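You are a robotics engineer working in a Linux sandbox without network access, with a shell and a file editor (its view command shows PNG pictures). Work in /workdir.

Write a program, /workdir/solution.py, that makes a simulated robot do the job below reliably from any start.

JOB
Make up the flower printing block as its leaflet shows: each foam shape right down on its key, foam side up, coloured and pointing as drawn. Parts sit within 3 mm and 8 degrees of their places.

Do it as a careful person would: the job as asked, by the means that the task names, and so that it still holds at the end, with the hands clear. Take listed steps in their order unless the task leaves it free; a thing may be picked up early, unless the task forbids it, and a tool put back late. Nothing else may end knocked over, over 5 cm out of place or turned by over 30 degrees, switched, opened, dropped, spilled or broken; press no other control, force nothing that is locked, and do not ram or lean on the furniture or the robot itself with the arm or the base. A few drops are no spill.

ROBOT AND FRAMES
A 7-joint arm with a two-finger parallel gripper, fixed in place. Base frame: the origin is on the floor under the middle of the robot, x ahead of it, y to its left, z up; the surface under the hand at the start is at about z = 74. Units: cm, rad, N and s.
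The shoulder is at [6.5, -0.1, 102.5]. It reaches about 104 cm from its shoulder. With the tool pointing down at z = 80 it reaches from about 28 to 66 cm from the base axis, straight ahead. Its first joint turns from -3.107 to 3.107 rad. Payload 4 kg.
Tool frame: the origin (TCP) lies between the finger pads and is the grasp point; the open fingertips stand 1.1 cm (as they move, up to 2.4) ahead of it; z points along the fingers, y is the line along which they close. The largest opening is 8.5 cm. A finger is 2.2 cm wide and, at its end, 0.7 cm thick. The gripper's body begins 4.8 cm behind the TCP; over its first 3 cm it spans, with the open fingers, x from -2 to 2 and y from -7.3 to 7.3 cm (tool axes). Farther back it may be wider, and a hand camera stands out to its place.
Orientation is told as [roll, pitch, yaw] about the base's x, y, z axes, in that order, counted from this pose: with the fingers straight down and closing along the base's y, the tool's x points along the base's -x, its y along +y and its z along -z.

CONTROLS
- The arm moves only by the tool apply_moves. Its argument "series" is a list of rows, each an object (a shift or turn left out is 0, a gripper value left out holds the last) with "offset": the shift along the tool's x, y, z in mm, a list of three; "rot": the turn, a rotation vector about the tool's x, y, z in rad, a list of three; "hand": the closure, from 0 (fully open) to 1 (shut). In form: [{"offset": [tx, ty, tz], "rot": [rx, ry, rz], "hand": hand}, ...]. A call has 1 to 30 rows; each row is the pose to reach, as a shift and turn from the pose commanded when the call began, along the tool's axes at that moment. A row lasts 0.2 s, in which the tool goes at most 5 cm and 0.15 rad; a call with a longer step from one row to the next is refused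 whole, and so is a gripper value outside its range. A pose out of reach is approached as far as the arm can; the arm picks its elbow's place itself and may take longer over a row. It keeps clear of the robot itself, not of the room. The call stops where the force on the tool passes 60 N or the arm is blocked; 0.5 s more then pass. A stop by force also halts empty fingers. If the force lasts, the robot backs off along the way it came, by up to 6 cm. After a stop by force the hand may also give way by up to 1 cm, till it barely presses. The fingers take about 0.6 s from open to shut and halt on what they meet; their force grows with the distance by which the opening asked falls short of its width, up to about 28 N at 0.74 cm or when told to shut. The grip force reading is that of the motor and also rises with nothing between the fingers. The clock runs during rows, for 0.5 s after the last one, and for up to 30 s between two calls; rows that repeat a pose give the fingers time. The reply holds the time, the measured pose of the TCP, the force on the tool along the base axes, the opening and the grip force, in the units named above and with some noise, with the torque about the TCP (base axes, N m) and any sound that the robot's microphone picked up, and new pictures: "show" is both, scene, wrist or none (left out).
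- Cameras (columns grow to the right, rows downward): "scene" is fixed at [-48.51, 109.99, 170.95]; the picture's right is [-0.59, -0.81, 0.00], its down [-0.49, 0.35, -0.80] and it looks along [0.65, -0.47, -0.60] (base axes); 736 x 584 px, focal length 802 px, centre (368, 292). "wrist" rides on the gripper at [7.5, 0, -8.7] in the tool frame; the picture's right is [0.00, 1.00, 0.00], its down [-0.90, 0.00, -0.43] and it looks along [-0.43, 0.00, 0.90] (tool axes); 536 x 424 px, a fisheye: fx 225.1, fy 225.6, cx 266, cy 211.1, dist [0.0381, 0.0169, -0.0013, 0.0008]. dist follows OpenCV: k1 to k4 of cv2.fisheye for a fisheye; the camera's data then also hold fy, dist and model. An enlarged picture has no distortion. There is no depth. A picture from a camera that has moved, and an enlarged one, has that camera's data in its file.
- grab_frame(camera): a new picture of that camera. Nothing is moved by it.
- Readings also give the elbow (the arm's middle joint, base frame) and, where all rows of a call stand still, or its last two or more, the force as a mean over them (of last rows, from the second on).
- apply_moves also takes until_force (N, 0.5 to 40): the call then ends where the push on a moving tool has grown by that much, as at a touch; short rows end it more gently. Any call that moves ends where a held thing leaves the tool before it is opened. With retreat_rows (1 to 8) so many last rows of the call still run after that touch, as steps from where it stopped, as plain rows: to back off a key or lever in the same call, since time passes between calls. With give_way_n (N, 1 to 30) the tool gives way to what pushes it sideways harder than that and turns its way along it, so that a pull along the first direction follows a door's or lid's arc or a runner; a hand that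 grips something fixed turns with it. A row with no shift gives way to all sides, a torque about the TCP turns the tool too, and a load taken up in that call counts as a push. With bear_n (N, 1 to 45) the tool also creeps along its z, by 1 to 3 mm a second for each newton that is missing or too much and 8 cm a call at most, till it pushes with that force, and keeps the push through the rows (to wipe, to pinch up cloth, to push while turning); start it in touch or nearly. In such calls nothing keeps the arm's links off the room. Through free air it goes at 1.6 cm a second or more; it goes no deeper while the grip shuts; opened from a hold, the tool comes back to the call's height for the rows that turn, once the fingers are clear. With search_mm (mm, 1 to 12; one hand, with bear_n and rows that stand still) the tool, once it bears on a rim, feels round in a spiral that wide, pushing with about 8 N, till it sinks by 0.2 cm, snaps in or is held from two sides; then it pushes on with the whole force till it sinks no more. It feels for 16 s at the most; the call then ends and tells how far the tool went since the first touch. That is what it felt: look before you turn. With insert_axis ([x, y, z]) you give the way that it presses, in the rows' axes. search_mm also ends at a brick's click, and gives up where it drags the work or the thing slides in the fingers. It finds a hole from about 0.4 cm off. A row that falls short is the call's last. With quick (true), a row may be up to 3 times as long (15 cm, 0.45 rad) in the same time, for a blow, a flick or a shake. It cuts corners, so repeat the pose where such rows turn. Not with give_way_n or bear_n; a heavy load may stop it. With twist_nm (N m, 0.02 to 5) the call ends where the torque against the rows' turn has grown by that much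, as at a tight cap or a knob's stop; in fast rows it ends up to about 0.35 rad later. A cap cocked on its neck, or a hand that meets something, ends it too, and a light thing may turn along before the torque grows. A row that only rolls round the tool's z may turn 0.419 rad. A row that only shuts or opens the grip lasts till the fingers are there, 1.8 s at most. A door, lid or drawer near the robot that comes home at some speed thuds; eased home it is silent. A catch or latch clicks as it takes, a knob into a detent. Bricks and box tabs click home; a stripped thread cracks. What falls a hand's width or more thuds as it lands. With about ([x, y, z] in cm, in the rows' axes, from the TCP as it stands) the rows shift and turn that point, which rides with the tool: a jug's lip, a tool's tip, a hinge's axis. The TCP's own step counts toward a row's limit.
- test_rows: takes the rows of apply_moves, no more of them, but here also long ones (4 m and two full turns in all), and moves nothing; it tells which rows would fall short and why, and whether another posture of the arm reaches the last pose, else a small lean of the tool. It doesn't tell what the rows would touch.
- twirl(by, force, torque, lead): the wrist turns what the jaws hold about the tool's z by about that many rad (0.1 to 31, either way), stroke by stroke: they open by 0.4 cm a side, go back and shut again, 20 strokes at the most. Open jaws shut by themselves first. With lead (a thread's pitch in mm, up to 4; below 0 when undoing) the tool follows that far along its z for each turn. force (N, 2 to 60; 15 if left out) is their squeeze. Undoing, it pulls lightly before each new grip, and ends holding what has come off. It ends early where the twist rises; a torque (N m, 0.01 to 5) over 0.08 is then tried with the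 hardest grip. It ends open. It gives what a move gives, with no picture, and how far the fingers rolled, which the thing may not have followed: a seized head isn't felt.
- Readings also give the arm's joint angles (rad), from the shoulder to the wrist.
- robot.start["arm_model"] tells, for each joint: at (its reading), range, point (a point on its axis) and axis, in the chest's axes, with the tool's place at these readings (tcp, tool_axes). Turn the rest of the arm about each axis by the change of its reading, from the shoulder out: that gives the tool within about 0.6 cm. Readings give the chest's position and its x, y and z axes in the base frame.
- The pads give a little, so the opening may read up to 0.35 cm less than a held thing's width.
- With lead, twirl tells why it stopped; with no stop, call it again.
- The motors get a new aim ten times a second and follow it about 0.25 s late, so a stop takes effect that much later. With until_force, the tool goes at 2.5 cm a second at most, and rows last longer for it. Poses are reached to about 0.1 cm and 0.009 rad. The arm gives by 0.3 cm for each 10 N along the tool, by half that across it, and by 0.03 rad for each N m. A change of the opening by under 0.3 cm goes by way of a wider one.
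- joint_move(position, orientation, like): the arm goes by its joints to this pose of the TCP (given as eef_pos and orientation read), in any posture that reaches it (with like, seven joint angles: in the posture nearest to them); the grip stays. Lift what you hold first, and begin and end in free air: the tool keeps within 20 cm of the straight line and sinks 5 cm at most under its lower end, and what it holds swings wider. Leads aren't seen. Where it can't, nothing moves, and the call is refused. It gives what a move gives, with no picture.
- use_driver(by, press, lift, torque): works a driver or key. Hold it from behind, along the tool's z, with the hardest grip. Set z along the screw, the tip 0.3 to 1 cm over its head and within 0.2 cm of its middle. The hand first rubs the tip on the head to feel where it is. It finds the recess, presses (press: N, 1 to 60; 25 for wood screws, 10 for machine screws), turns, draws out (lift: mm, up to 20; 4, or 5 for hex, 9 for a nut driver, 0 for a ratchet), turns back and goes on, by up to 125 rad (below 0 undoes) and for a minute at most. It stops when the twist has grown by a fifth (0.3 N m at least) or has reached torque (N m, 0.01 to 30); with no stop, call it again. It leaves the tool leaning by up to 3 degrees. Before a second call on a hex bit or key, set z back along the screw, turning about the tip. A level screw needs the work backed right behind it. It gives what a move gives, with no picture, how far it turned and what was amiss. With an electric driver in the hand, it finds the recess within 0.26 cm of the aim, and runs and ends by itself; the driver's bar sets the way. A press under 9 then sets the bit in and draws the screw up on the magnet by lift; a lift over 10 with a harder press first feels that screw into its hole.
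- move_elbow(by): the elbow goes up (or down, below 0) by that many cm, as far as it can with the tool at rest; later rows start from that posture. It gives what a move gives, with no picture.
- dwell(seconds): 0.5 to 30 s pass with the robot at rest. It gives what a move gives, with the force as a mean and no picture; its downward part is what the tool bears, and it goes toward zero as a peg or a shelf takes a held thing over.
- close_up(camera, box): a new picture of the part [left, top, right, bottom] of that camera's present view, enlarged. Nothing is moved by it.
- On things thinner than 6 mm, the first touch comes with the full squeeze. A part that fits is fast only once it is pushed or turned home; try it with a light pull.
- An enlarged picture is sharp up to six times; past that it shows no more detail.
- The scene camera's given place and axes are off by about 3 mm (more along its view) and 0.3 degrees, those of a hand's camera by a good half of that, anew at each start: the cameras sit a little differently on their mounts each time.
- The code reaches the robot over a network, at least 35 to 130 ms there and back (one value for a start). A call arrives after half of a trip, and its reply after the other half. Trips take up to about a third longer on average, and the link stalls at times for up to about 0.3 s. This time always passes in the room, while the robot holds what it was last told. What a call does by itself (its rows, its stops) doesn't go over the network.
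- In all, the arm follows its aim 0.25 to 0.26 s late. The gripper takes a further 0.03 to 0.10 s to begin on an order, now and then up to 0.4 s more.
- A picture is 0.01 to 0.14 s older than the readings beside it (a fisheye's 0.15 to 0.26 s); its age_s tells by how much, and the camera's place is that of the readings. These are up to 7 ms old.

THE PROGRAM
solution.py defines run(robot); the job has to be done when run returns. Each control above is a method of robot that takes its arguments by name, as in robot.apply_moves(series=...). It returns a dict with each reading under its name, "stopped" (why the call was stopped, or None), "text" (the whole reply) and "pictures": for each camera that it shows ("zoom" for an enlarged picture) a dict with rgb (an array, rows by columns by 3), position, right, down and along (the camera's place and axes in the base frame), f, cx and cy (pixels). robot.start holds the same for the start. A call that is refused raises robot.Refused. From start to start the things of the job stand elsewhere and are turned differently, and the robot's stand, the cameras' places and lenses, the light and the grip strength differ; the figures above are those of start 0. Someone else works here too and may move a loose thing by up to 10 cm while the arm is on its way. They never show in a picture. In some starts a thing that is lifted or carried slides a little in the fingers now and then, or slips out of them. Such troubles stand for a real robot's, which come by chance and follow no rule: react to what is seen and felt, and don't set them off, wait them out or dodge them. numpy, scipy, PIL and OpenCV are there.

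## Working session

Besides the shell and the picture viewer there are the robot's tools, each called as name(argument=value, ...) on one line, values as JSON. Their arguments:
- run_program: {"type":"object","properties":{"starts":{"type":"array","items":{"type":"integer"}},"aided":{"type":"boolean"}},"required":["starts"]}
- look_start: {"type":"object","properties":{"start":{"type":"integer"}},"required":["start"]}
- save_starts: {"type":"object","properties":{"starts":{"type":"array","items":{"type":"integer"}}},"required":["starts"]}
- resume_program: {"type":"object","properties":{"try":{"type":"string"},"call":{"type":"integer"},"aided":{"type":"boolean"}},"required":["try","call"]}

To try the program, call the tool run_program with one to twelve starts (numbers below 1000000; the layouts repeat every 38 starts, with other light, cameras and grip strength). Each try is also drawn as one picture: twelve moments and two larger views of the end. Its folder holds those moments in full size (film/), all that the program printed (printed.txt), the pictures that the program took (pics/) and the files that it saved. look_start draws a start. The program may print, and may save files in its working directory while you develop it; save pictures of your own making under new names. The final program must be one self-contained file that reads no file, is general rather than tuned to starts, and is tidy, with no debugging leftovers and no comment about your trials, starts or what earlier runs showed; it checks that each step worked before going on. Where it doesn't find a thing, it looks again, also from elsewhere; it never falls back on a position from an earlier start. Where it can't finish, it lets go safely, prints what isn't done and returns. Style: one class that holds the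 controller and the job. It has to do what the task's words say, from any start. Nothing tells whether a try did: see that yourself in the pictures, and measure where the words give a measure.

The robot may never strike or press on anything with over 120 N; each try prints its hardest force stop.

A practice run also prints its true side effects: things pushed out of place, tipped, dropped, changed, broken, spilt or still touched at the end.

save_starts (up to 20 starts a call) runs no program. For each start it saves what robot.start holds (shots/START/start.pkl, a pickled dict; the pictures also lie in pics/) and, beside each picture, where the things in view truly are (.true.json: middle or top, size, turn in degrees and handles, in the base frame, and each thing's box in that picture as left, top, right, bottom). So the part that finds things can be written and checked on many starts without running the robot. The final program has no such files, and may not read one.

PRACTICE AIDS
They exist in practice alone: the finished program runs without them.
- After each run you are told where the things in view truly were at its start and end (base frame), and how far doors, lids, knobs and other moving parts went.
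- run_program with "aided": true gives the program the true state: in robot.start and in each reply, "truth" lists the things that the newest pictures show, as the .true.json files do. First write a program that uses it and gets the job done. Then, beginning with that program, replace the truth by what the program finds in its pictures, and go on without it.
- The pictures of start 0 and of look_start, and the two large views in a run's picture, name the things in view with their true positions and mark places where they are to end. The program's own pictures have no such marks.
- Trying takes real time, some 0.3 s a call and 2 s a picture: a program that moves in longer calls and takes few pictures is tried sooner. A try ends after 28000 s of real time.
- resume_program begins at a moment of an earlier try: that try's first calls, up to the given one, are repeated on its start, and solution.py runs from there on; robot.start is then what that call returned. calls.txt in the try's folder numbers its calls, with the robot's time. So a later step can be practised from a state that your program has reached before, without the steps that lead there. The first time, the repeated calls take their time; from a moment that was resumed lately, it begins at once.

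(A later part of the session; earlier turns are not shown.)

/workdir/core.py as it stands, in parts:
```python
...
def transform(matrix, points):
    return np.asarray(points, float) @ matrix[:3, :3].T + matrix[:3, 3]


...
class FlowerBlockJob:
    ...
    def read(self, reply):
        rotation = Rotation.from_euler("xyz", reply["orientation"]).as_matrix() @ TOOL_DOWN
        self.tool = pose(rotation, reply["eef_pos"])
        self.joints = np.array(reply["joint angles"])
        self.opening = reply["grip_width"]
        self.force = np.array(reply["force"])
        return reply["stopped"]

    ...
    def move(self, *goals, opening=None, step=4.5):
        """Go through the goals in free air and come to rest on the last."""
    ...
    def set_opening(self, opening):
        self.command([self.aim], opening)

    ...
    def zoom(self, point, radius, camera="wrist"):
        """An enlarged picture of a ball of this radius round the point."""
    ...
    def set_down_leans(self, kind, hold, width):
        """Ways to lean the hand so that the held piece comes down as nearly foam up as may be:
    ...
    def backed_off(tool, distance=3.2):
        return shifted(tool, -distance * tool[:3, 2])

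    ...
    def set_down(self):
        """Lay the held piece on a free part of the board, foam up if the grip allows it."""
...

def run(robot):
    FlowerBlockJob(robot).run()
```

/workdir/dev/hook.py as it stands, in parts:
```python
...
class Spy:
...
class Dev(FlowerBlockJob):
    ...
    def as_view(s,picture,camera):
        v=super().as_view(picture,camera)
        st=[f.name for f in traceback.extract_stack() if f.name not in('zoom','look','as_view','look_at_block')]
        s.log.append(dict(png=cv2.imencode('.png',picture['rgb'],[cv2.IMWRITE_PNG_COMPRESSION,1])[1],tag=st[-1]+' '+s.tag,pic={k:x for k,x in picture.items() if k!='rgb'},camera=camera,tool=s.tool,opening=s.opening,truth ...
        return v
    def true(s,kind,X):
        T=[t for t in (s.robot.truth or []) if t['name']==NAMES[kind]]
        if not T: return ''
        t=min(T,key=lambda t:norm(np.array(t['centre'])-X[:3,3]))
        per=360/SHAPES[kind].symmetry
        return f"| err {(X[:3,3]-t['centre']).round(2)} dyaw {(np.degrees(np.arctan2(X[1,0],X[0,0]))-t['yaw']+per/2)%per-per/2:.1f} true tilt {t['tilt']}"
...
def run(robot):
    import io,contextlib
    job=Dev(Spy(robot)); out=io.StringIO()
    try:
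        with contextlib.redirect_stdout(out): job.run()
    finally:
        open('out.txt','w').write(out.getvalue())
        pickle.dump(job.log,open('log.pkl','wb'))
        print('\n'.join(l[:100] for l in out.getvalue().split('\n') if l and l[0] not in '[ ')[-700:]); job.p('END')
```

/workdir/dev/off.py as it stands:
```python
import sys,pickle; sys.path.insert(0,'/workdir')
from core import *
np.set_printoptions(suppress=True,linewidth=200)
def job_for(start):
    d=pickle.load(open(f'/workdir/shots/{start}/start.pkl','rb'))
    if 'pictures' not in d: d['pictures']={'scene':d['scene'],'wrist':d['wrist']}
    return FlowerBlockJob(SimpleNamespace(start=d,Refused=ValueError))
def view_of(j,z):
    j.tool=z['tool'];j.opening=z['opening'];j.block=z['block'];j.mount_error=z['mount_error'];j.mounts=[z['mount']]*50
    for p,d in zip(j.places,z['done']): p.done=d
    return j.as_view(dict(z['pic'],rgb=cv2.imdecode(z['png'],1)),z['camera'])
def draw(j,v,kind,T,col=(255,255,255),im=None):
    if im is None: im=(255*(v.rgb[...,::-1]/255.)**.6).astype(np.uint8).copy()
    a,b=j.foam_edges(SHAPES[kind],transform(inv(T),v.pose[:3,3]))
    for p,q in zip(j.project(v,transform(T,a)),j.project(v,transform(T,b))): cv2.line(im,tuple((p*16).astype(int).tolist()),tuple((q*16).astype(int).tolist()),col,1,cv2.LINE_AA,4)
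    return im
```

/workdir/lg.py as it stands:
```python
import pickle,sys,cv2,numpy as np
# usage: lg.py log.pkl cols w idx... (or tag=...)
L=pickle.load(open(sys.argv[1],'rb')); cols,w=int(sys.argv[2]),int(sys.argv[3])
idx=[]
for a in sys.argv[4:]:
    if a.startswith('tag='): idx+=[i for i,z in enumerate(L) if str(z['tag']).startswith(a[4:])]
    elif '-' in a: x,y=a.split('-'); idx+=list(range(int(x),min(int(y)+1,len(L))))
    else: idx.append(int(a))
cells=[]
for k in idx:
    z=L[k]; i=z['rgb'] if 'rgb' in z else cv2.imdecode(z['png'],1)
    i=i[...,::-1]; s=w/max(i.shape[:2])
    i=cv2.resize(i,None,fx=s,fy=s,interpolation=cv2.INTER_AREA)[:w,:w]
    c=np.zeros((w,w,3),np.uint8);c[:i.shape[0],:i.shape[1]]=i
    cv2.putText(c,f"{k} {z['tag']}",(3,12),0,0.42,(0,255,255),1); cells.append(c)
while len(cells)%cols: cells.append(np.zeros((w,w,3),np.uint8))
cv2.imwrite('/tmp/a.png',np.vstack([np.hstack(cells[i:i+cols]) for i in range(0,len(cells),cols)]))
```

run_program(starts=[7,2,15,23], aided=true)

```text
start 7: the program ran to its end; ended at 1071 s after 741 calls; force stops 0; side effects: none; picture: runs/011_start7/film.png
truly, at the start (base frame, cm): flower centre middle [67.4, -3.7, 74.6], turned 83.0 degrees; pink petal middle [29.7, -9.6, 74.6], turned -110.0 degrees; purple petal middle [44.7, 30.1, 75.5], turned -166.0 degrees; pink petal middle [44.1, 24.1, 75.5], turned 124.0 degrees; purple petal middle [35.6, -13.6, 75.5], turned -11.0 degrees; pink petal middle [29.2, 17.8, 74.6], turned -174.0 degrees; purple petal middle [29.8, 2.7, 74.6], turned -101.0 degrees; flower stem middle [59.7, -26.5, 75.5], turned -87.0 degrees; leaf shape middle [36.0, 18.0, 75.5], turned -105.0 degrees; leaf shape middle [52.9, -25.4, 75.5], turned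 144.0 degrees; pot shape middle [49.5, -17.1, 75.5], turned -178.0 degrees; raindrop shape middle [33.8, 35.0, 74.8], turned -36.0 degrees; raindrop shape middle [65.7, -18.6, 74.6], turned -99.0 degrees; orange t-shirt middle [42.5, 44.4, 77.2], its own corners (two of the hem, then the upper outer ends) [[45.7, 42.2, 74.1], [45.7, 44.2, 74.3], [40.9, 53.4, 74.1], [48.9, 38.2, 74.6]], the middle of its top edge [31.4, 41.0, 74.4], 21% lying open; printing block middle [47.5, 2.0, 76.0], turned -90.0 degrees; work board middle [47.5, 2.0, 74.8], turned -90.0 degrees
truly, at the end (base frame, cm): flower centre middle [52.3, 1.9, 77.1], turned 90.0 degrees; pink petal middle [56.4, 4.3, 77.1], turned 30.0 degrees; purple petal middle [52.3, 6.7, 77.1], turned 90.0 degrees; pink petal middle [52.3, -2.8, 77.1], turned -90.0 degrees; purple petal middle [56.4, -0.4, 77.1], turned -30.0 degrees; pink petal middle [48.1, 4.3, 77.1], turned 150.0 degrees; purple petal middle [48.1, -0.4, 77.1], turned -150.0 degrees; flower stem middle [42.7, 1.9, 77.1], turned 0.0 degrees; leaf shape middle [42.3, -2.7, 77.1], turned -60.0 degrees; leaf shape middle [42.3, 6.5, 77.1], turned -120.0 degrees; pot shape middle [37.2, 1.9, 77.1], turned -90.0 degrees; raindrop shape middle [49.4, 18.8, 75.5], turned -10.0 degrees; raindrop shape middle [57.9, 8.9, 77.1], turned -180.0 degrees; printing block middle [47.5, 1.9, 76.0], turned -90.0 degrees; work board middle [47.5, 2.0, 74.8], turned -90.0 degrees
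Trying again: the fingers did not close on the centre.
Trying again: the shape slipped out of the fingers.
No loose raindrop is to be seen.
No loose raindrop is to be seen.
No loose raindrop is to be seen.
Not done: raindrop
[1071s c741] END

start 2: the program ran to its end; ended at 1335 s after 929 calls; force stops 0; side effects: none; picture: runs/011_start2/film.png
truly, at the start (base frame, cm): flower centre middle [24.6, 59.7, 75.5], turned -56.0 degrees; pink petal middle [58.1, 41.0, 75.5], turned 36.0 degrees; purple petal middle [33.7, 68.4, 75.5], turned -2.0 degrees; pink petal middle [15.8, 40.3, 74.6], turned -70.0 degrees; purple petal middle [28.4, 29.1, 75.1], turned -29.0 degrees; pink petal middle [47.5, 65.2, 74.6], turned 11.0 degrees; purple petal middle [67.5, 43.0, 74.6], turned -84.0 degrees; flower stem middle [33.2, 21.4, 74.6], turned -41.0 degrees; leaf shape middle [17.0, 49.1, 75.5], turned -24.0 degrees; leaf shape middle [61.5, 32.5, 75.5], turned -179.0 degrees; pot shape middle [47.6, 30.5, 75.5], turned 162.0 degrees; raindrop shape middle [4.4, 51.5, 74.8], turned -18.0 degrees; raindrop shape middle [55.0, 50.5, 75.2], turned -169.0 degrees; orange t-shirt middle [2.2, 72.0, 77.2], its own corners (two of the hem, then the upper outer ends) [[6.0, 72.8, 74.1], [4.6, 74.2, 74.3], [-5.3, 77.3, 74.1], [11.1, 72.2, 74.6]], the middle of its top edge [-3.3, 61.8, 74.4], 21% lying open; printing block middle [35.7, 45.6, 76.0], turned -45.0 degrees
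truly, at the end (base frame, cm): flower centre middle [39.2, 49.0, 77.1], turned -44.0 degrees; pink petal middle [42.5, 45.6, 77.1], turned -45.0 degrees; purple petal middle [43.8, 50.2, 77.1], turned 14.0 degrees; pink petal middle [40.5, 53.6, 77.1], turned 75.0 degrees; purple petal middle [37.9, 44.4, 77.1], turned -106.0 degrees; pink petal middle [34.5, 47.8, 77.1], turned -165.0 degrees; purple petal middle [35.8, 52.4, 77.1], turned 135.0 degrees; flower stem middle [32.3, 42.2, 77.1], turned -136.0 degrees; leaf shape middle [35.3, 38.7, 77.1], turned -15.0 degrees; leaf shape middle [28.8, 45.2, 77.1], turned -75.0 degrees; pot shape middle [28.4, 38.4, 77.1], turned -45.0 degrees; raindrop shape middle [15.7, 47.8, 75.5], turned -77.0 degrees; raindrop shape middle [38.3, 57.9, 77.1], turned -136.0 degrees; printing block middle [35.8, 45.6, 76.0], turned -45.0 degrees; work board middle [35.7, 45.6, 74.8], turned -45.0 degrees; orange t-shirt middle [2.2, 72.0, 77.2], its own corners (two of the hem, then the upper outer ends) [[6.0, 72.8, 74.1], [4.6, 74.2, 74.3], [-5.3, 77.3, 74.1], [11.1, 72.2, 74.6]], the middle of its top edge [-3.3, 61.8, 74.4], 21% lying open
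Trying again: the leaf is no longer where it was.
No loose raindrop is to be seen.
No loose raindrop is to be seen.
Not done: raindrop
[1335s c929] END

start 15: the program ran to its end; ended at 789 s after 531 calls; force stops 0; side effects: none; picture: runs/011_start15/film.png
truly, at the start (base frame, cm): flower centre middle [7.2, 48.4, 74.6], turned -1.0 degrees; pink petal middle [61.8, 43.1, 75.2], turned 142.0 degrees; purple petal middle [24.3, 30.7, 74.6], turned -127.0 degrees; pink petal middle [27.8, 69.9, 75.5], turned -35.0 degrees; purple petal middle [31.4, 27.5, 75.5], turned -44.0 degrees; pink petal middle [31.3, 61.0, 75.5], turned -87.0 degrees; purple petal middle [48.2, 10.1, 74.6], turned -108.0 degrees; flower stem middle [36.1, 20.1, 74.7], turned -42.0 degrees; leaf shape middle [13.8, 42.9, 75.1], turned 95.0 degrees; leaf shape middle [58.8, 35.6, 75.5], turned -49.0 degrees; pot shape middle [40.9, 26.8, 75.5], turned 83.0 degrees; raindrop shape middle [0.8, 60.1, 74.6], turned -139.0 degrees; raindrop shape middle [56.5, 48.4, 75.3], turned -25.0 degrees; yellow t-shirt middle [62.5, 15.3, 77.2], its own corners (two of the hem, then the upper outer ends) [[58.7, 14.5, 74.1], [60.1, 13.2, 74.3], [70.0, 10.0, 74.1], [53.6, 15.1, 74.6]], the middle of its top edge [68.0, 25.5, 74.4], 21% lying open
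truly, at the end (base frame, cm): flower centre middle [39.1, 48.7, 77.1], turned 135.0 degrees; pink petal middle [34.5, 47.4, 77.1], turned -165.0 degrees; purple petal middle [35.7, 52.1, 77.1], turned 134.0 degrees; pink petal middle [40.3, 53.3, 77.1], turned 75.0 degrees; purple petal middle [43.7, 49.9, 77.1], turned 15.0 degrees; pink petal middle [42.5, 45.3, 77.1], turned -45.0 degrees; purple petal middle [37.9, 44.0, 77.1], turned -105.0 degrees; flower stem middle [32.3, 41.9, 77.1], turned 45.0 degrees; leaf shape middle [28.8, 44.9, 77.1], turned 105.0 degrees; leaf shape middle [35.3, 38.4, 77.1], turned -15.0 degrees; pot shape middle [28.4, 38.0, 77.1], turned -45.0 degrees; raindrop shape middle [48.0, 47.7, 77.1], turned -135.0 degrees; raindrop shape middle [38.1, 57.6, 77.1], turned -134.0 degrees; printing block middle [35.7, 45.3, 76.0], turned -45.0 degrees; work board middle [35.7, 45.4, 74.8], turned -45.0 degrees; yellow t-shirt middle [62.5, 15.3, 77.2], its own corners (two of the hem, then the upper outer ends) [[58.7, 14.5, 74.1], [60.1, 13.2, 74.3], [70.0, 10.0, 74.1], [53.6, 15.1, 74.6]], the middle of its top edge [68.0, 25.5, 74.4], 21% lying open
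All shapes are on their keys.
[789s c531] END

start 23: the program ran to its end; ended at 1591 s after 1094 calls; force stops 0; side effects: none; picture: runs/011_start23/film.png
truly, at the start (base frame, cm): flower centre middle [37.3, 42.6, 75.3], turned 63.0 degrees; pink petal middle [40.3, -13.6, 75.5], turned -128.0 degrees; purple petal middle [58.8, 32.2, 75.5], turned 38.0 degrees; pink petal middle [30.1, 16.0, 74.6], turned -123.0 degrees; purple petal middle [28.5, 8.6, 74.6], turned 134.0 degrees; pink petal middle [46.0, 35.6, 75.5], turned -104.0 degrees; purple petal middle [30.0, -10.4, 74.6], turned 88.0 degrees; flower stem middle [29.2, -0.4, 75.1], turned 167.0 degrees; leaf shape middle [34.0, 30.5, 75.5], turned 166.0 degrees; leaf shape middle [51.3, -7.8, 75.5], turned 109.0 degrees; pot shape middle [43.5, -4.0, 75.5], turned -85.0 degrees; raindrop shape middle [31.9, 38.8, 75.5], turned 96.0 degrees; raindrop shape middle [64.9, -5.9, 74.8], turned 81.0 degrees; printing block middle [47.5, 12.0, 76.0], turned -90.0 degrees; work board middle [47.5, 12.0, 74.8], turned -90.0 degrees; orange t-shirt middle [42.5, 54.4, 77.2], its own corners (two of the hem, then the upper outer ends) [[45.7, 52.3, 74.1], [45.7, 54.2, 74.3], [40.9, 63.5, 74.1], [48.9, 48.3, 74.6]], the middle of its top edge [31.3, 51.0, 74.4], 21% lying open
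truly, at the end (base frame, cm): flower centre middle [52.4, 11.9, 77.1], turned 90.0 degrees; pink petal middle [52.3, 7.2, 77.1], turned -90.0 degrees; purple petal middle [56.5, 9.6, 77.1], turned -30.0 degrees; pink petal middle [30.1, 16.0, 74.6], turned -123.0 degrees; purple petal middle [52.3, 16.7, 77.1], turned 90.0 degrees; pink petal middle [56.5, 14.3, 77.1], turned 30.0 degrees; purple petal middle [48.2, 9.6, 77.1], turned -150.0 degrees; flower stem middle [42.7, 12.0, 77.1], turned 180.0 degrees; leaf shape middle [42.3, 7.4, 77.1], turned 119.0 degrees; leaf shape middle [42.4, 16.6, 77.1], turned 59.0 degrees; pot shape middle [37.3, 12.0, 77.1], turned -91.0 degrees; raindrop shape middle [58.0, 18.9, 77.1], turned 180.0 degrees; raindrop shape middle [57.2, -4.3, 75.5], turned 46.0 degrees; printing block middle [47.5, 12.0, 76.0], turned -90.0 degrees; work board middle [47.6, 11.9, 74.8], turned -90.0 degrees
etal.
Trying again: no way to grasp the pink petal.
Trying again: no way to grasp the pink petal.
Trying again: no way to grasp the pink petal.
No loose raindrop is to be seen.
Trying again: no way to grasp the pink petal.
Trying again: no way to grasp the pink petal.
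Trying again: no way to grasp the pink petal.
Trying again: no way to grasp the pink petal.
Trying again: no way to grasp the pink petal.
Trying again: no way to grasp the pink petal.
Trying again: no way to grasp the pink petal.
Trying again: no way to grasp the pink petal.
Trying again: no way to grasp the pink petal.
Trying again: no way to grasp the pink petal.
No loose raindrop is to be seen.
Not done: pink petal, raindrop
[1590s c1094] END
```

```bash
cd /workdir; for s in 7 2 23; do echo "== $s"; grep -A14 "raindrop.*tilt [89]" runs/011_start$s/out.txt | cut -c1-175 | head -16; done; echo; grep -h "press\|search gap" runs/011_start*/out.txt | awk '{print $3,$5}' | tr '\n' ';' | sed 's/press //g'; grep -h " block \[" runs/011_start*/out.txt
```

```text
== 7
[670s c460] inspect raindrop [-32.9 -13.8  -1.7] tilt 89 flat False match 0.95 pic 145 | err [-0.1  -0.1   0.04] dyaw -0.1 true tilt 90
[670s c460]   plan n110 cost 5.58 w 1.30 open 2.7 direct False lean 35 cpu 0.8
[675s c463]   confirm tilt 90 flat False match 0.95 | err [-0.1  -0.1   0.04] dyaw -0.2 true tilt 90
[682s c468]   hold kept [-0.05, 0.07, 0.0, 0.1, 0.0, 0.3] free [-0.12, 0.07, 0.12, -0.0, 1.1, 0.2] [0.006 0.003] mid 0.07 pic 149 | err [-0.06 -0.09  0.05] dyaw -0.5 true tilt
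[692s c474]   set down, lean 55
[701s c480] inspect raindrop [-23.9  -9.1  -0.8] tilt 88 flat False match 0.94 pic 150 | err [-0.07 -0.03  0.01] dyaw -0.2 true tilt 90
[701s c480]   plan n114 cost 5.57 w 1.30 open 2.7 direct False lean 35 cpu 1.0
[706s c483]   confirm tilt 88 flat False match 0.93 | err [-0.07 -0.03  0.02] dyaw -0.3 true tilt 90
[713s c488]   hold kept [-0.08, 0.06, -0.0, 0.0, 0.0, 0.7] free [-0.03, 0.07, -0.08, -0.1, 0.1, 0.6] [0.005 0.004] mid 0.07 pic 154 | err [-0.13 -0.01  0.02] dyaw -1.7 true ti
[723s c494]   set down, lean 55
[732s c500] inspect raindrop [-21.1  -6.7  -0.8] tilt 87 flat False match 0.94 pic 155 | err [-0.07 -0.06  0.02] dyaw -0.4 true tilt 90
[732s c500]   plan n122 cost 5.58 w 1.30 open 2.7 direct False lean 35 cpu 1.1
[738s c503]   confirm tilt 87 flat False match 0.93 | err [-0.07 -0.06  0.02] dyaw -0.4 true tilt 90
[744s c508]   hold kept [-0.14, 0.06, 0.0, -0.1, 0.0, 1.0] free [-0.19, 0.07, 0.03, -0.4, -2.1, 0.7] [0.005 0.004] mid 0.06 pic 159 | err [-0.15 -0.04  0.01] dyaw -1.9 true ti
[755s c514]   set down, lean 55
[764s c520] inspect raindrop [-18.5  -3.9  -0.8] tilt 88 flat False match 0.94 pic 160 | err [-0.    0.02  0.01] dyaw -0.6 true tilt 90
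== 2
[768s c528] inspect raindrop [-26.1 -18.   -1.7] tilt 89 flat False match 0.94 pic 157 | err [ 0.07  0.05 -0.01] dyaw 0.0 true tilt 90
[768s c528]   plan n56 cost 5.83 w 1.30 open 2.7 direct False lean 1 cpu 0.9
[774s c531]   confirm tilt 89 flat False match 0.92 | err [ 0.06  0.06 -0.01] dyaw -0.0 true tilt 90
[780s c536]   hold kept [-0.07, 0.08, 0.0, 0.0, 0.0, 0.6] free [-0.06, 0.08, -0.04, -0.0, 9.2, 0.5] [0.019 0.016] mid 0.08 pic 161 | err [ 0.09  0.03 -0.11] dyaw -0.6 true til
[793s c542]   set down, lean 55
[801s c548] inspect raindrop [-23.4 -10.7  -0.8] tilt 88 flat False match 0.93 pic 162 | err [ 0.04 -0.03 -0.02] dyaw 0.2 true tilt 90
[801s c548]   plan n55 cost 5.56 w 1.30 open 2.7 direct False lean 35 cpu 0.8
[806s c551]   confirm tilt 88 flat False match 0.91 | err [ 0.04 -0.03 -0.02] dyaw 0.3 true tilt 90
[812s c556]   hold kept [0.18, 0.09, 0.0, 0.3, -0.1, -0.9] free [0.21, 0.08, -0.04, 0.7, -1.2, -0.4] [0.024 0.021] mid 0.09 pic 166 | err [0.11 0.02 0.03] dyaw 0.2 true tilt 8
[823s c562]   set down, lean 55
[831s c568] inspect raindrop [-20.8 -11.2  -0.8] tilt 88 flat False match 0.93 pic 167 | err [ 0.05  0.05 -0.04] dyaw 0.1 true tilt 90
[831s c568]   plan n97 cost 5.58 w 1.30 open 2.7 direct False lean 35 cpu 0.9
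[836s c571]   confirm tilt 88 flat False match 0.91 | err [ 0.05  0.04 -0.04] dyaw 0.1 true tilt 90
[843s c576]   hold kept [0.07, 0.08, -0.0, -0.2, 0.1, 1.0] free [0.1, 0.09, -0.05, -0.5, 0.1, 0.5] [0.02  0.019] mid 0.07 pic 171 | err [ 0.04  0.04 -0.1 ] dyaw 0.4 true tilt 
[854s c582]   set down, lean 55
[862s c588] inspect raindrop [-17.9 -11.   -0.8] tilt 88 flat False match 0.92 pic 172 | err [ 0.02  0.02 -0.  ] dyaw 0.3 true tilt 90
== 23
[837s c567] inspect raindrop [17.8 17.4 -1.6] tilt 89 flat False match 0.93 pic 183 | err [-0.01  0.    0.1 ] dyaw 0.1 true tilt 90
[837s c567]   plan n40 cost 5.79 w 1.30 open 2.7 direct False lean 1 cpu 0.7
[841s c570]   confirm tilt 88 flat False match 0.92 | err [-0.01  0.    0.1 ] dyaw 0.1 true tilt 90
[847s c575]   hold kept [-0.01, -0.06, -0.0, 0.1, -0.3, 0.2] free [-0.01, -0.06, -0.01, 0.4, -1.1, 0.2] [0.006 0.004] mid -0.06 pic 187 | err [-0.07  0.09  0.01] dyaw 0.9 true
[857s c581]   set down, lean 60
[866s c587] inspect raindrop [14.9 11.2 -0.8] tilt 87 flat False match 0.91 pic 188 | err [ 0.06 -0.07  0.01] dyaw 1.1 true tilt 90
[866s c587]   plan n107 cost 5.83 w 1.30 open 2.7 direct False lean 25 cpu 1.0
[871s c590]   confirm tilt 87 flat False match 0.90 | err [ 0.06 -0.07  0.02] dyaw 1.3 true tilt 90
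[878s c595]   hold kept [-0.08, -0.05, 0.0, -0.2, -0.0, -0.2] free [-0.18, -0.04, 0.05, -0.5, -4.1, -0.3] [0.005 0.002] mid -0.05 pic 192 | err [-0.03 -0.11 -0.06] dyaw -0.4 t
[888s c601]   set down, lean 55
[897s c607] inspect raindrop [14.5 10.8 -0.8] tilt 87 flat False match 0.91 pic 193 | err [ 0.04 -0.07  0.02] dyaw -0.2 true tilt 90
[897s c607]   plan n103 cost 5.81 w 1.30 open 2.7 direct False lean 25 cpu 1.0
[902s c610]   confirm tilt 87 flat False match 0.90 | err [ 0.04 -0.07  0.02] dyaw -0.1 true tilt 90
[908s c615]   hold kept [-0.03, -0.04, 0.0, -0.0, -0.0, 0.0] free [-0.16, -0.04, 0.07, -0.1, -5.4, 0.1] [0.005 0.002] mid -0.04 pic 197 | err [-0.02 -0.13 -0.02] dyaw -0.0 tru
[919s c621]   set down, lean 50
[928s c627] inspect raindrop [14.6 10.3 -0.8] tilt 87 flat False match 0.93 pic 198 | err [ 0.02 -0.05  0.03] dyaw 0.7 true tilt 90

0.64;0.67;0.62;0.62;0.61;0.63;0.63;0.63;0.60;0.01;0.01;0.00;-0.02;-0.05;-0.03;-0.03;-0.04;-0.05;-0.01;-0.05;0.36;search -0.19;-0.00;0.49;0.44;search -0.17;0.07;-0.05;-0.00;-0.01;-0.02;-0.05;0.48;search -0.10;-0.03;0.07;-0.00;-0.07;0.60;0.57;-0.01;-0.11;0.00;-0.02;-0.03;-0.01;-0.03;-0.04;0.01;0.37;search -0.11;0.06;-0.02;0.01;-0.06;0.10;-0.01;-0.03;-0.02;0.01;-0.06;-0.04;-0.11;-0.04;[38s c27] block [35.677 45.584 76.477] -44.84 mount [-0.183  0.032  0.213] [-0.0007  0.0009 -0.0033]
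[39s c27] block [35.667 45.608 76.471] -45.03 mount [-0.086 -0.015  0.024] [ 0.0005 -0.0005  0.0026]
[36s c27] block [47.506 11.982 76.502] -90.03 mount [-0.08   0.112  0.026] [0.0018 0.0024 0.0007]
[37s c27] block [47.462  2.003 76.524] -90.01 mount [ 0.203 -0.096 -0.211] [ 0.0007  0.002  -0.0061]
```

```bash
cd /workdir/dev && cat > t6.py <<'EOF'
from off import *
L=pickle.load(open('/workdir/runs/011_start7/log.pkl','rb'))
j=job_for(7)
z=L[149]; v=view_of(j,z); hold=z['hold']; print(hold.round(2))
c,u=j.set_down_leans('raindrop',hold,1.3)
for i in np.argsort(c)[:5]: print(c[i].round(2),u[i].round(2),np.degrees(np.arccos(u[i]@hold[:3,2])).round())
EOF
python t6.py; cd ..; grep -n "pink petal" runs/011_start23/out.txt | sed -n '6,9p' | cut -c1-170; sed -n 468,476p runs/011_start7/calls.txt | cut -c1-150; python lg.py runs/011_start7/log.pkl 4 330 145-152
```

```text
[[ 0.54  0.84  0.   -0.23]
 [ 0.   -0.   -1.    0.  ]
 [-0.84  0.54 -0.    2.55]
 [ 0.    0.    0.    1.  ]]
2.8 [-0.   -0.82 -0.57] 35.0
2.89 [ 0.14 -0.81 -0.57] 36.0
3.11 [-0.   -0.77 -0.64] 40.0
3.16 [ 0.28 -0.77 -0.57] 39.0
3.22 [ 0.13 -0.75 -0.64] 41.0
51:Trying again: no way to grasp the pink petal.
52:[406s c276] inspect pink petal [ -3.9 -17.4  -1.9] tilt 0 flat True match 0.95 pic 87 | err [ 0.08 -0.1   0.05] dyaw -0.2 true tilt 0
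54:Trying again: no way to grasp the pink petal.
55:[424s c288] inspect pink petal [ -3.9 -17.4  -1.9] tilt 0 flat True match 0.97 pic 92 | err [ 0.05 -0.08  0.05] dyaw 0.1 true tilt 0
468 682.2 s close_up
469 682.7 s test_rows
470 686.4 s apply_moves
471 688.8 s apply_moves
472 689.9 s apply_moves
473 690.9 s apply_moves
474 692.5 s apply_moves
475 695.8 s apply_moves
476 695.9 s close_up
```

View /tmp/a.png

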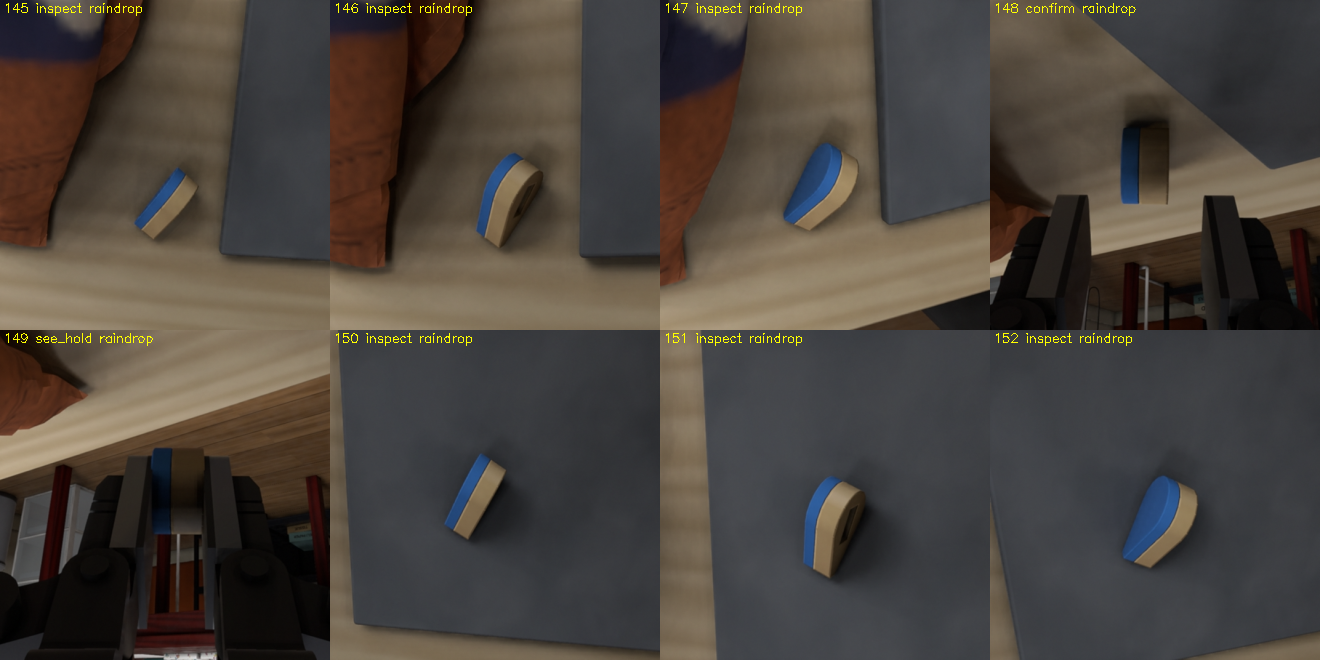

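```bash
cd /workdir && cat > mk.py <<'EOF'
# usage: mk.py rundir logidx snippet.py  -> solution.py that resumes with the state of that log entry; snippet defines go(j)
import sys,pickle,base64,re,numpy as np,zlib
run,idx,snip=sys.argv[1],int(sys.argv[2]),sys.argv[3]
n=int(re.search(r'start(\d+)',run).group(1)); z=pickle.load(open(run+'/log.pkl','rb'))[idx]
d=pickle.load(open(f'shots/{n}/start.pkl','rb'))
for p in d['pictures'].values(): p['rgb']=np.zeros_like(p['rgb'])
st=dict(start=d,**{k:z.get(k) for k in('block','mount_error','mount','done','hold','kind','opening','sightings')})
print('log entry is call',z['n'])
b=base64.b64encode(zlib.compress(pickle.dumps(st))).decode()
open('solution.py','w').write(open('core.py').read()+open('dev/hook.py').read()+f'''
import base64,zlib
ST=pickle.loads(zlib.decompress(base64.b64decode("{b}")))
{open(snip).read()}
def make_job(robot):
    spy=Spy(robot); real=spy.start; spy.start=ST['start']; j=Dev(spy); j.read(real); j.aim=j.tool
    j.block=ST['block']; j.face_height=j.block[2,3]; j.mount_error=ST['mount_error']; j.mounts=[ST['mount']]*20; j.sightings=ST['sightings'] or []
    for p,d in zip(j.places,ST['done']): p.done=d
    if ST['hold'] is not None: j.held=SimpleNamespace(kind=ST['kind'],pose=ST['hold'],width=ST['opening'])
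    j.run=lambda:go(j)
    return j
''')
EOF
python - <<'EOF'
h=open('/workdir/dev/hook.py').read()
h=h.replace("job=Dev(Spy(robot)); out","job=make_job(robot); out").replace("def run(robot):","def make_job(robot): return Dev(Spy(robot))\ndef run(robot):")
h=h.replace("n=s.robot.n))","n=s.robot.n,sightings=list(s.sightings)))")
h=h.replace("    def true(s,kind,X):","    def snap(s,tag,r=7):\n        t=s.tag; s.tag=tag; s.zoom(transform(s.tool,[0,0,2]),r,'scene'); s.tag=t\n    def true(s,kind,X):")
open('/workdir/dev/hook.py','w').write(h)
EOF
cat > dev/s1.py <<'EOF'
def go(j):
    def let_go(room):
        j.snap('down'); print(j.tool.round(2),j.force)
        j.set_opening(j.opening+2*room); j.snap('open'); print(j.force)
        for i in range(4):
            j.move(j.backed_off(j.aim,.6)); j.snap('back')
    j.let_go=let_go
    j.set_down()
EOF
python mk.py runs/011_start7 149 dev/s1.py
```

```text
log entry is call 468
```

resume_program(try="011_start7", call=468, aided=true)

```text
start 7: the program ran to its end; ended at 696 s after 15 calls; force stops 0; side effects: none; picture: runs/012_start7/film.png
truly, at the start (base frame, cm): flower centre middle [67.4, -3.7, 74.6], turned 83.0 degrees; pink petal middle [29.7, -9.6, 74.6], turned -110.0 degrees; purple petal middle [44.7, 30.1, 75.5], turned -166.0 degrees; pink petal middle [44.1, 24.1, 75.5], turned 124.0 degrees; purple petal middle [35.6, -13.6, 75.5], turned -11.0 degrees; pink petal middle [29.2, 17.8, 74.6], turned -174.0 degrees; purple petal middle [29.8, 2.7, 74.6], turned -101.0 degrees; flower stem middle [59.7, -26.5, 75.5], turned -87.0 degrees; leaf shape middle [36.0, 18.0, 75.5], turned -105.0 degrees; leaf shape middle [52.9, -25.4, 75.5], turned 144.0 degrees; pot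 shape middle [49.5, -17.1, 75.5], turned -178.0 degrees; raindrop shape middle [33.8, 35.0, 74.8], turned -36.0 degrees; raindrop shape middle [65.7, -18.6, 74.6], turned -99.0 degrees; orange t-shirt middle [42.5, 44.4, 77.2], its own corners (two of the hem, then the upper outer ends) [[45.7, 42.2, 74.1], [45.7, 44.2, 74.3], [40.9, 53.4, 74.1], [48.9, 38.2, 74.6]], the middle of its top edge [31.4, 41.0, 74.4], 21% lying open; printing block middle [47.5, 2.0, 76.0], turned -90.0 degrees; work board middle [47.5, 2.0, 74.8], turned -90.0 degrees
truly, at the end (base frame, cm): pink petal middle [52.3, -2.8, 77.1], turned -90.0 degrees; purple petal middle [48.1, -0.4, 77.1], turned -150.0 degrees; raindrop shape middle [38.1, 25.7, 75.7], turned -30.0 degrees; raindrop shape middle [57.9, 9.0, 77.1], turned 180.0 degrees; printing block middle [47.5, 2.0, 76.0], turned -90.0 degrees; work board middle [47.5, 2.0, 74.8], turned -90.0 degrees; orange t-shirt middle [42.5, 44.4, 77.2], its own corners (two of the hem, then the upper outer ends) [[45.7, 42.2, 74.1], [45.7, 44.2, 74.3], [40.9, 53.4, 74.1], [48.9, 38.2, 74.6]], the middle of its top edge [31.4, 41.0, 74.4], 21% lying open; folded teal t-shirt middle [67.5, 47.5, 77.1], turned -89.0 degrees; folded teal t-shirt middle [68.5, 47.9, 75.0], turned -91.0 degrees

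[696s c15] END
```

```bash
cd /workdir && cat runs/012_start7/out.txt; python lg.py runs/012_start7/log.pkl 3 440 0-5
```

```text
[[ 1.   -0.    0.   37.63]
 [-0.   -0.57  0.82 22.98]
 [ 0.   -0.82 -0.57 77.82]
 [ 0.    0.    0.    1.  ]] [-0.4 -0.1  0.1]
[-0.2 -0.7  0. ]
[696s c15]   set down, lean 55
```

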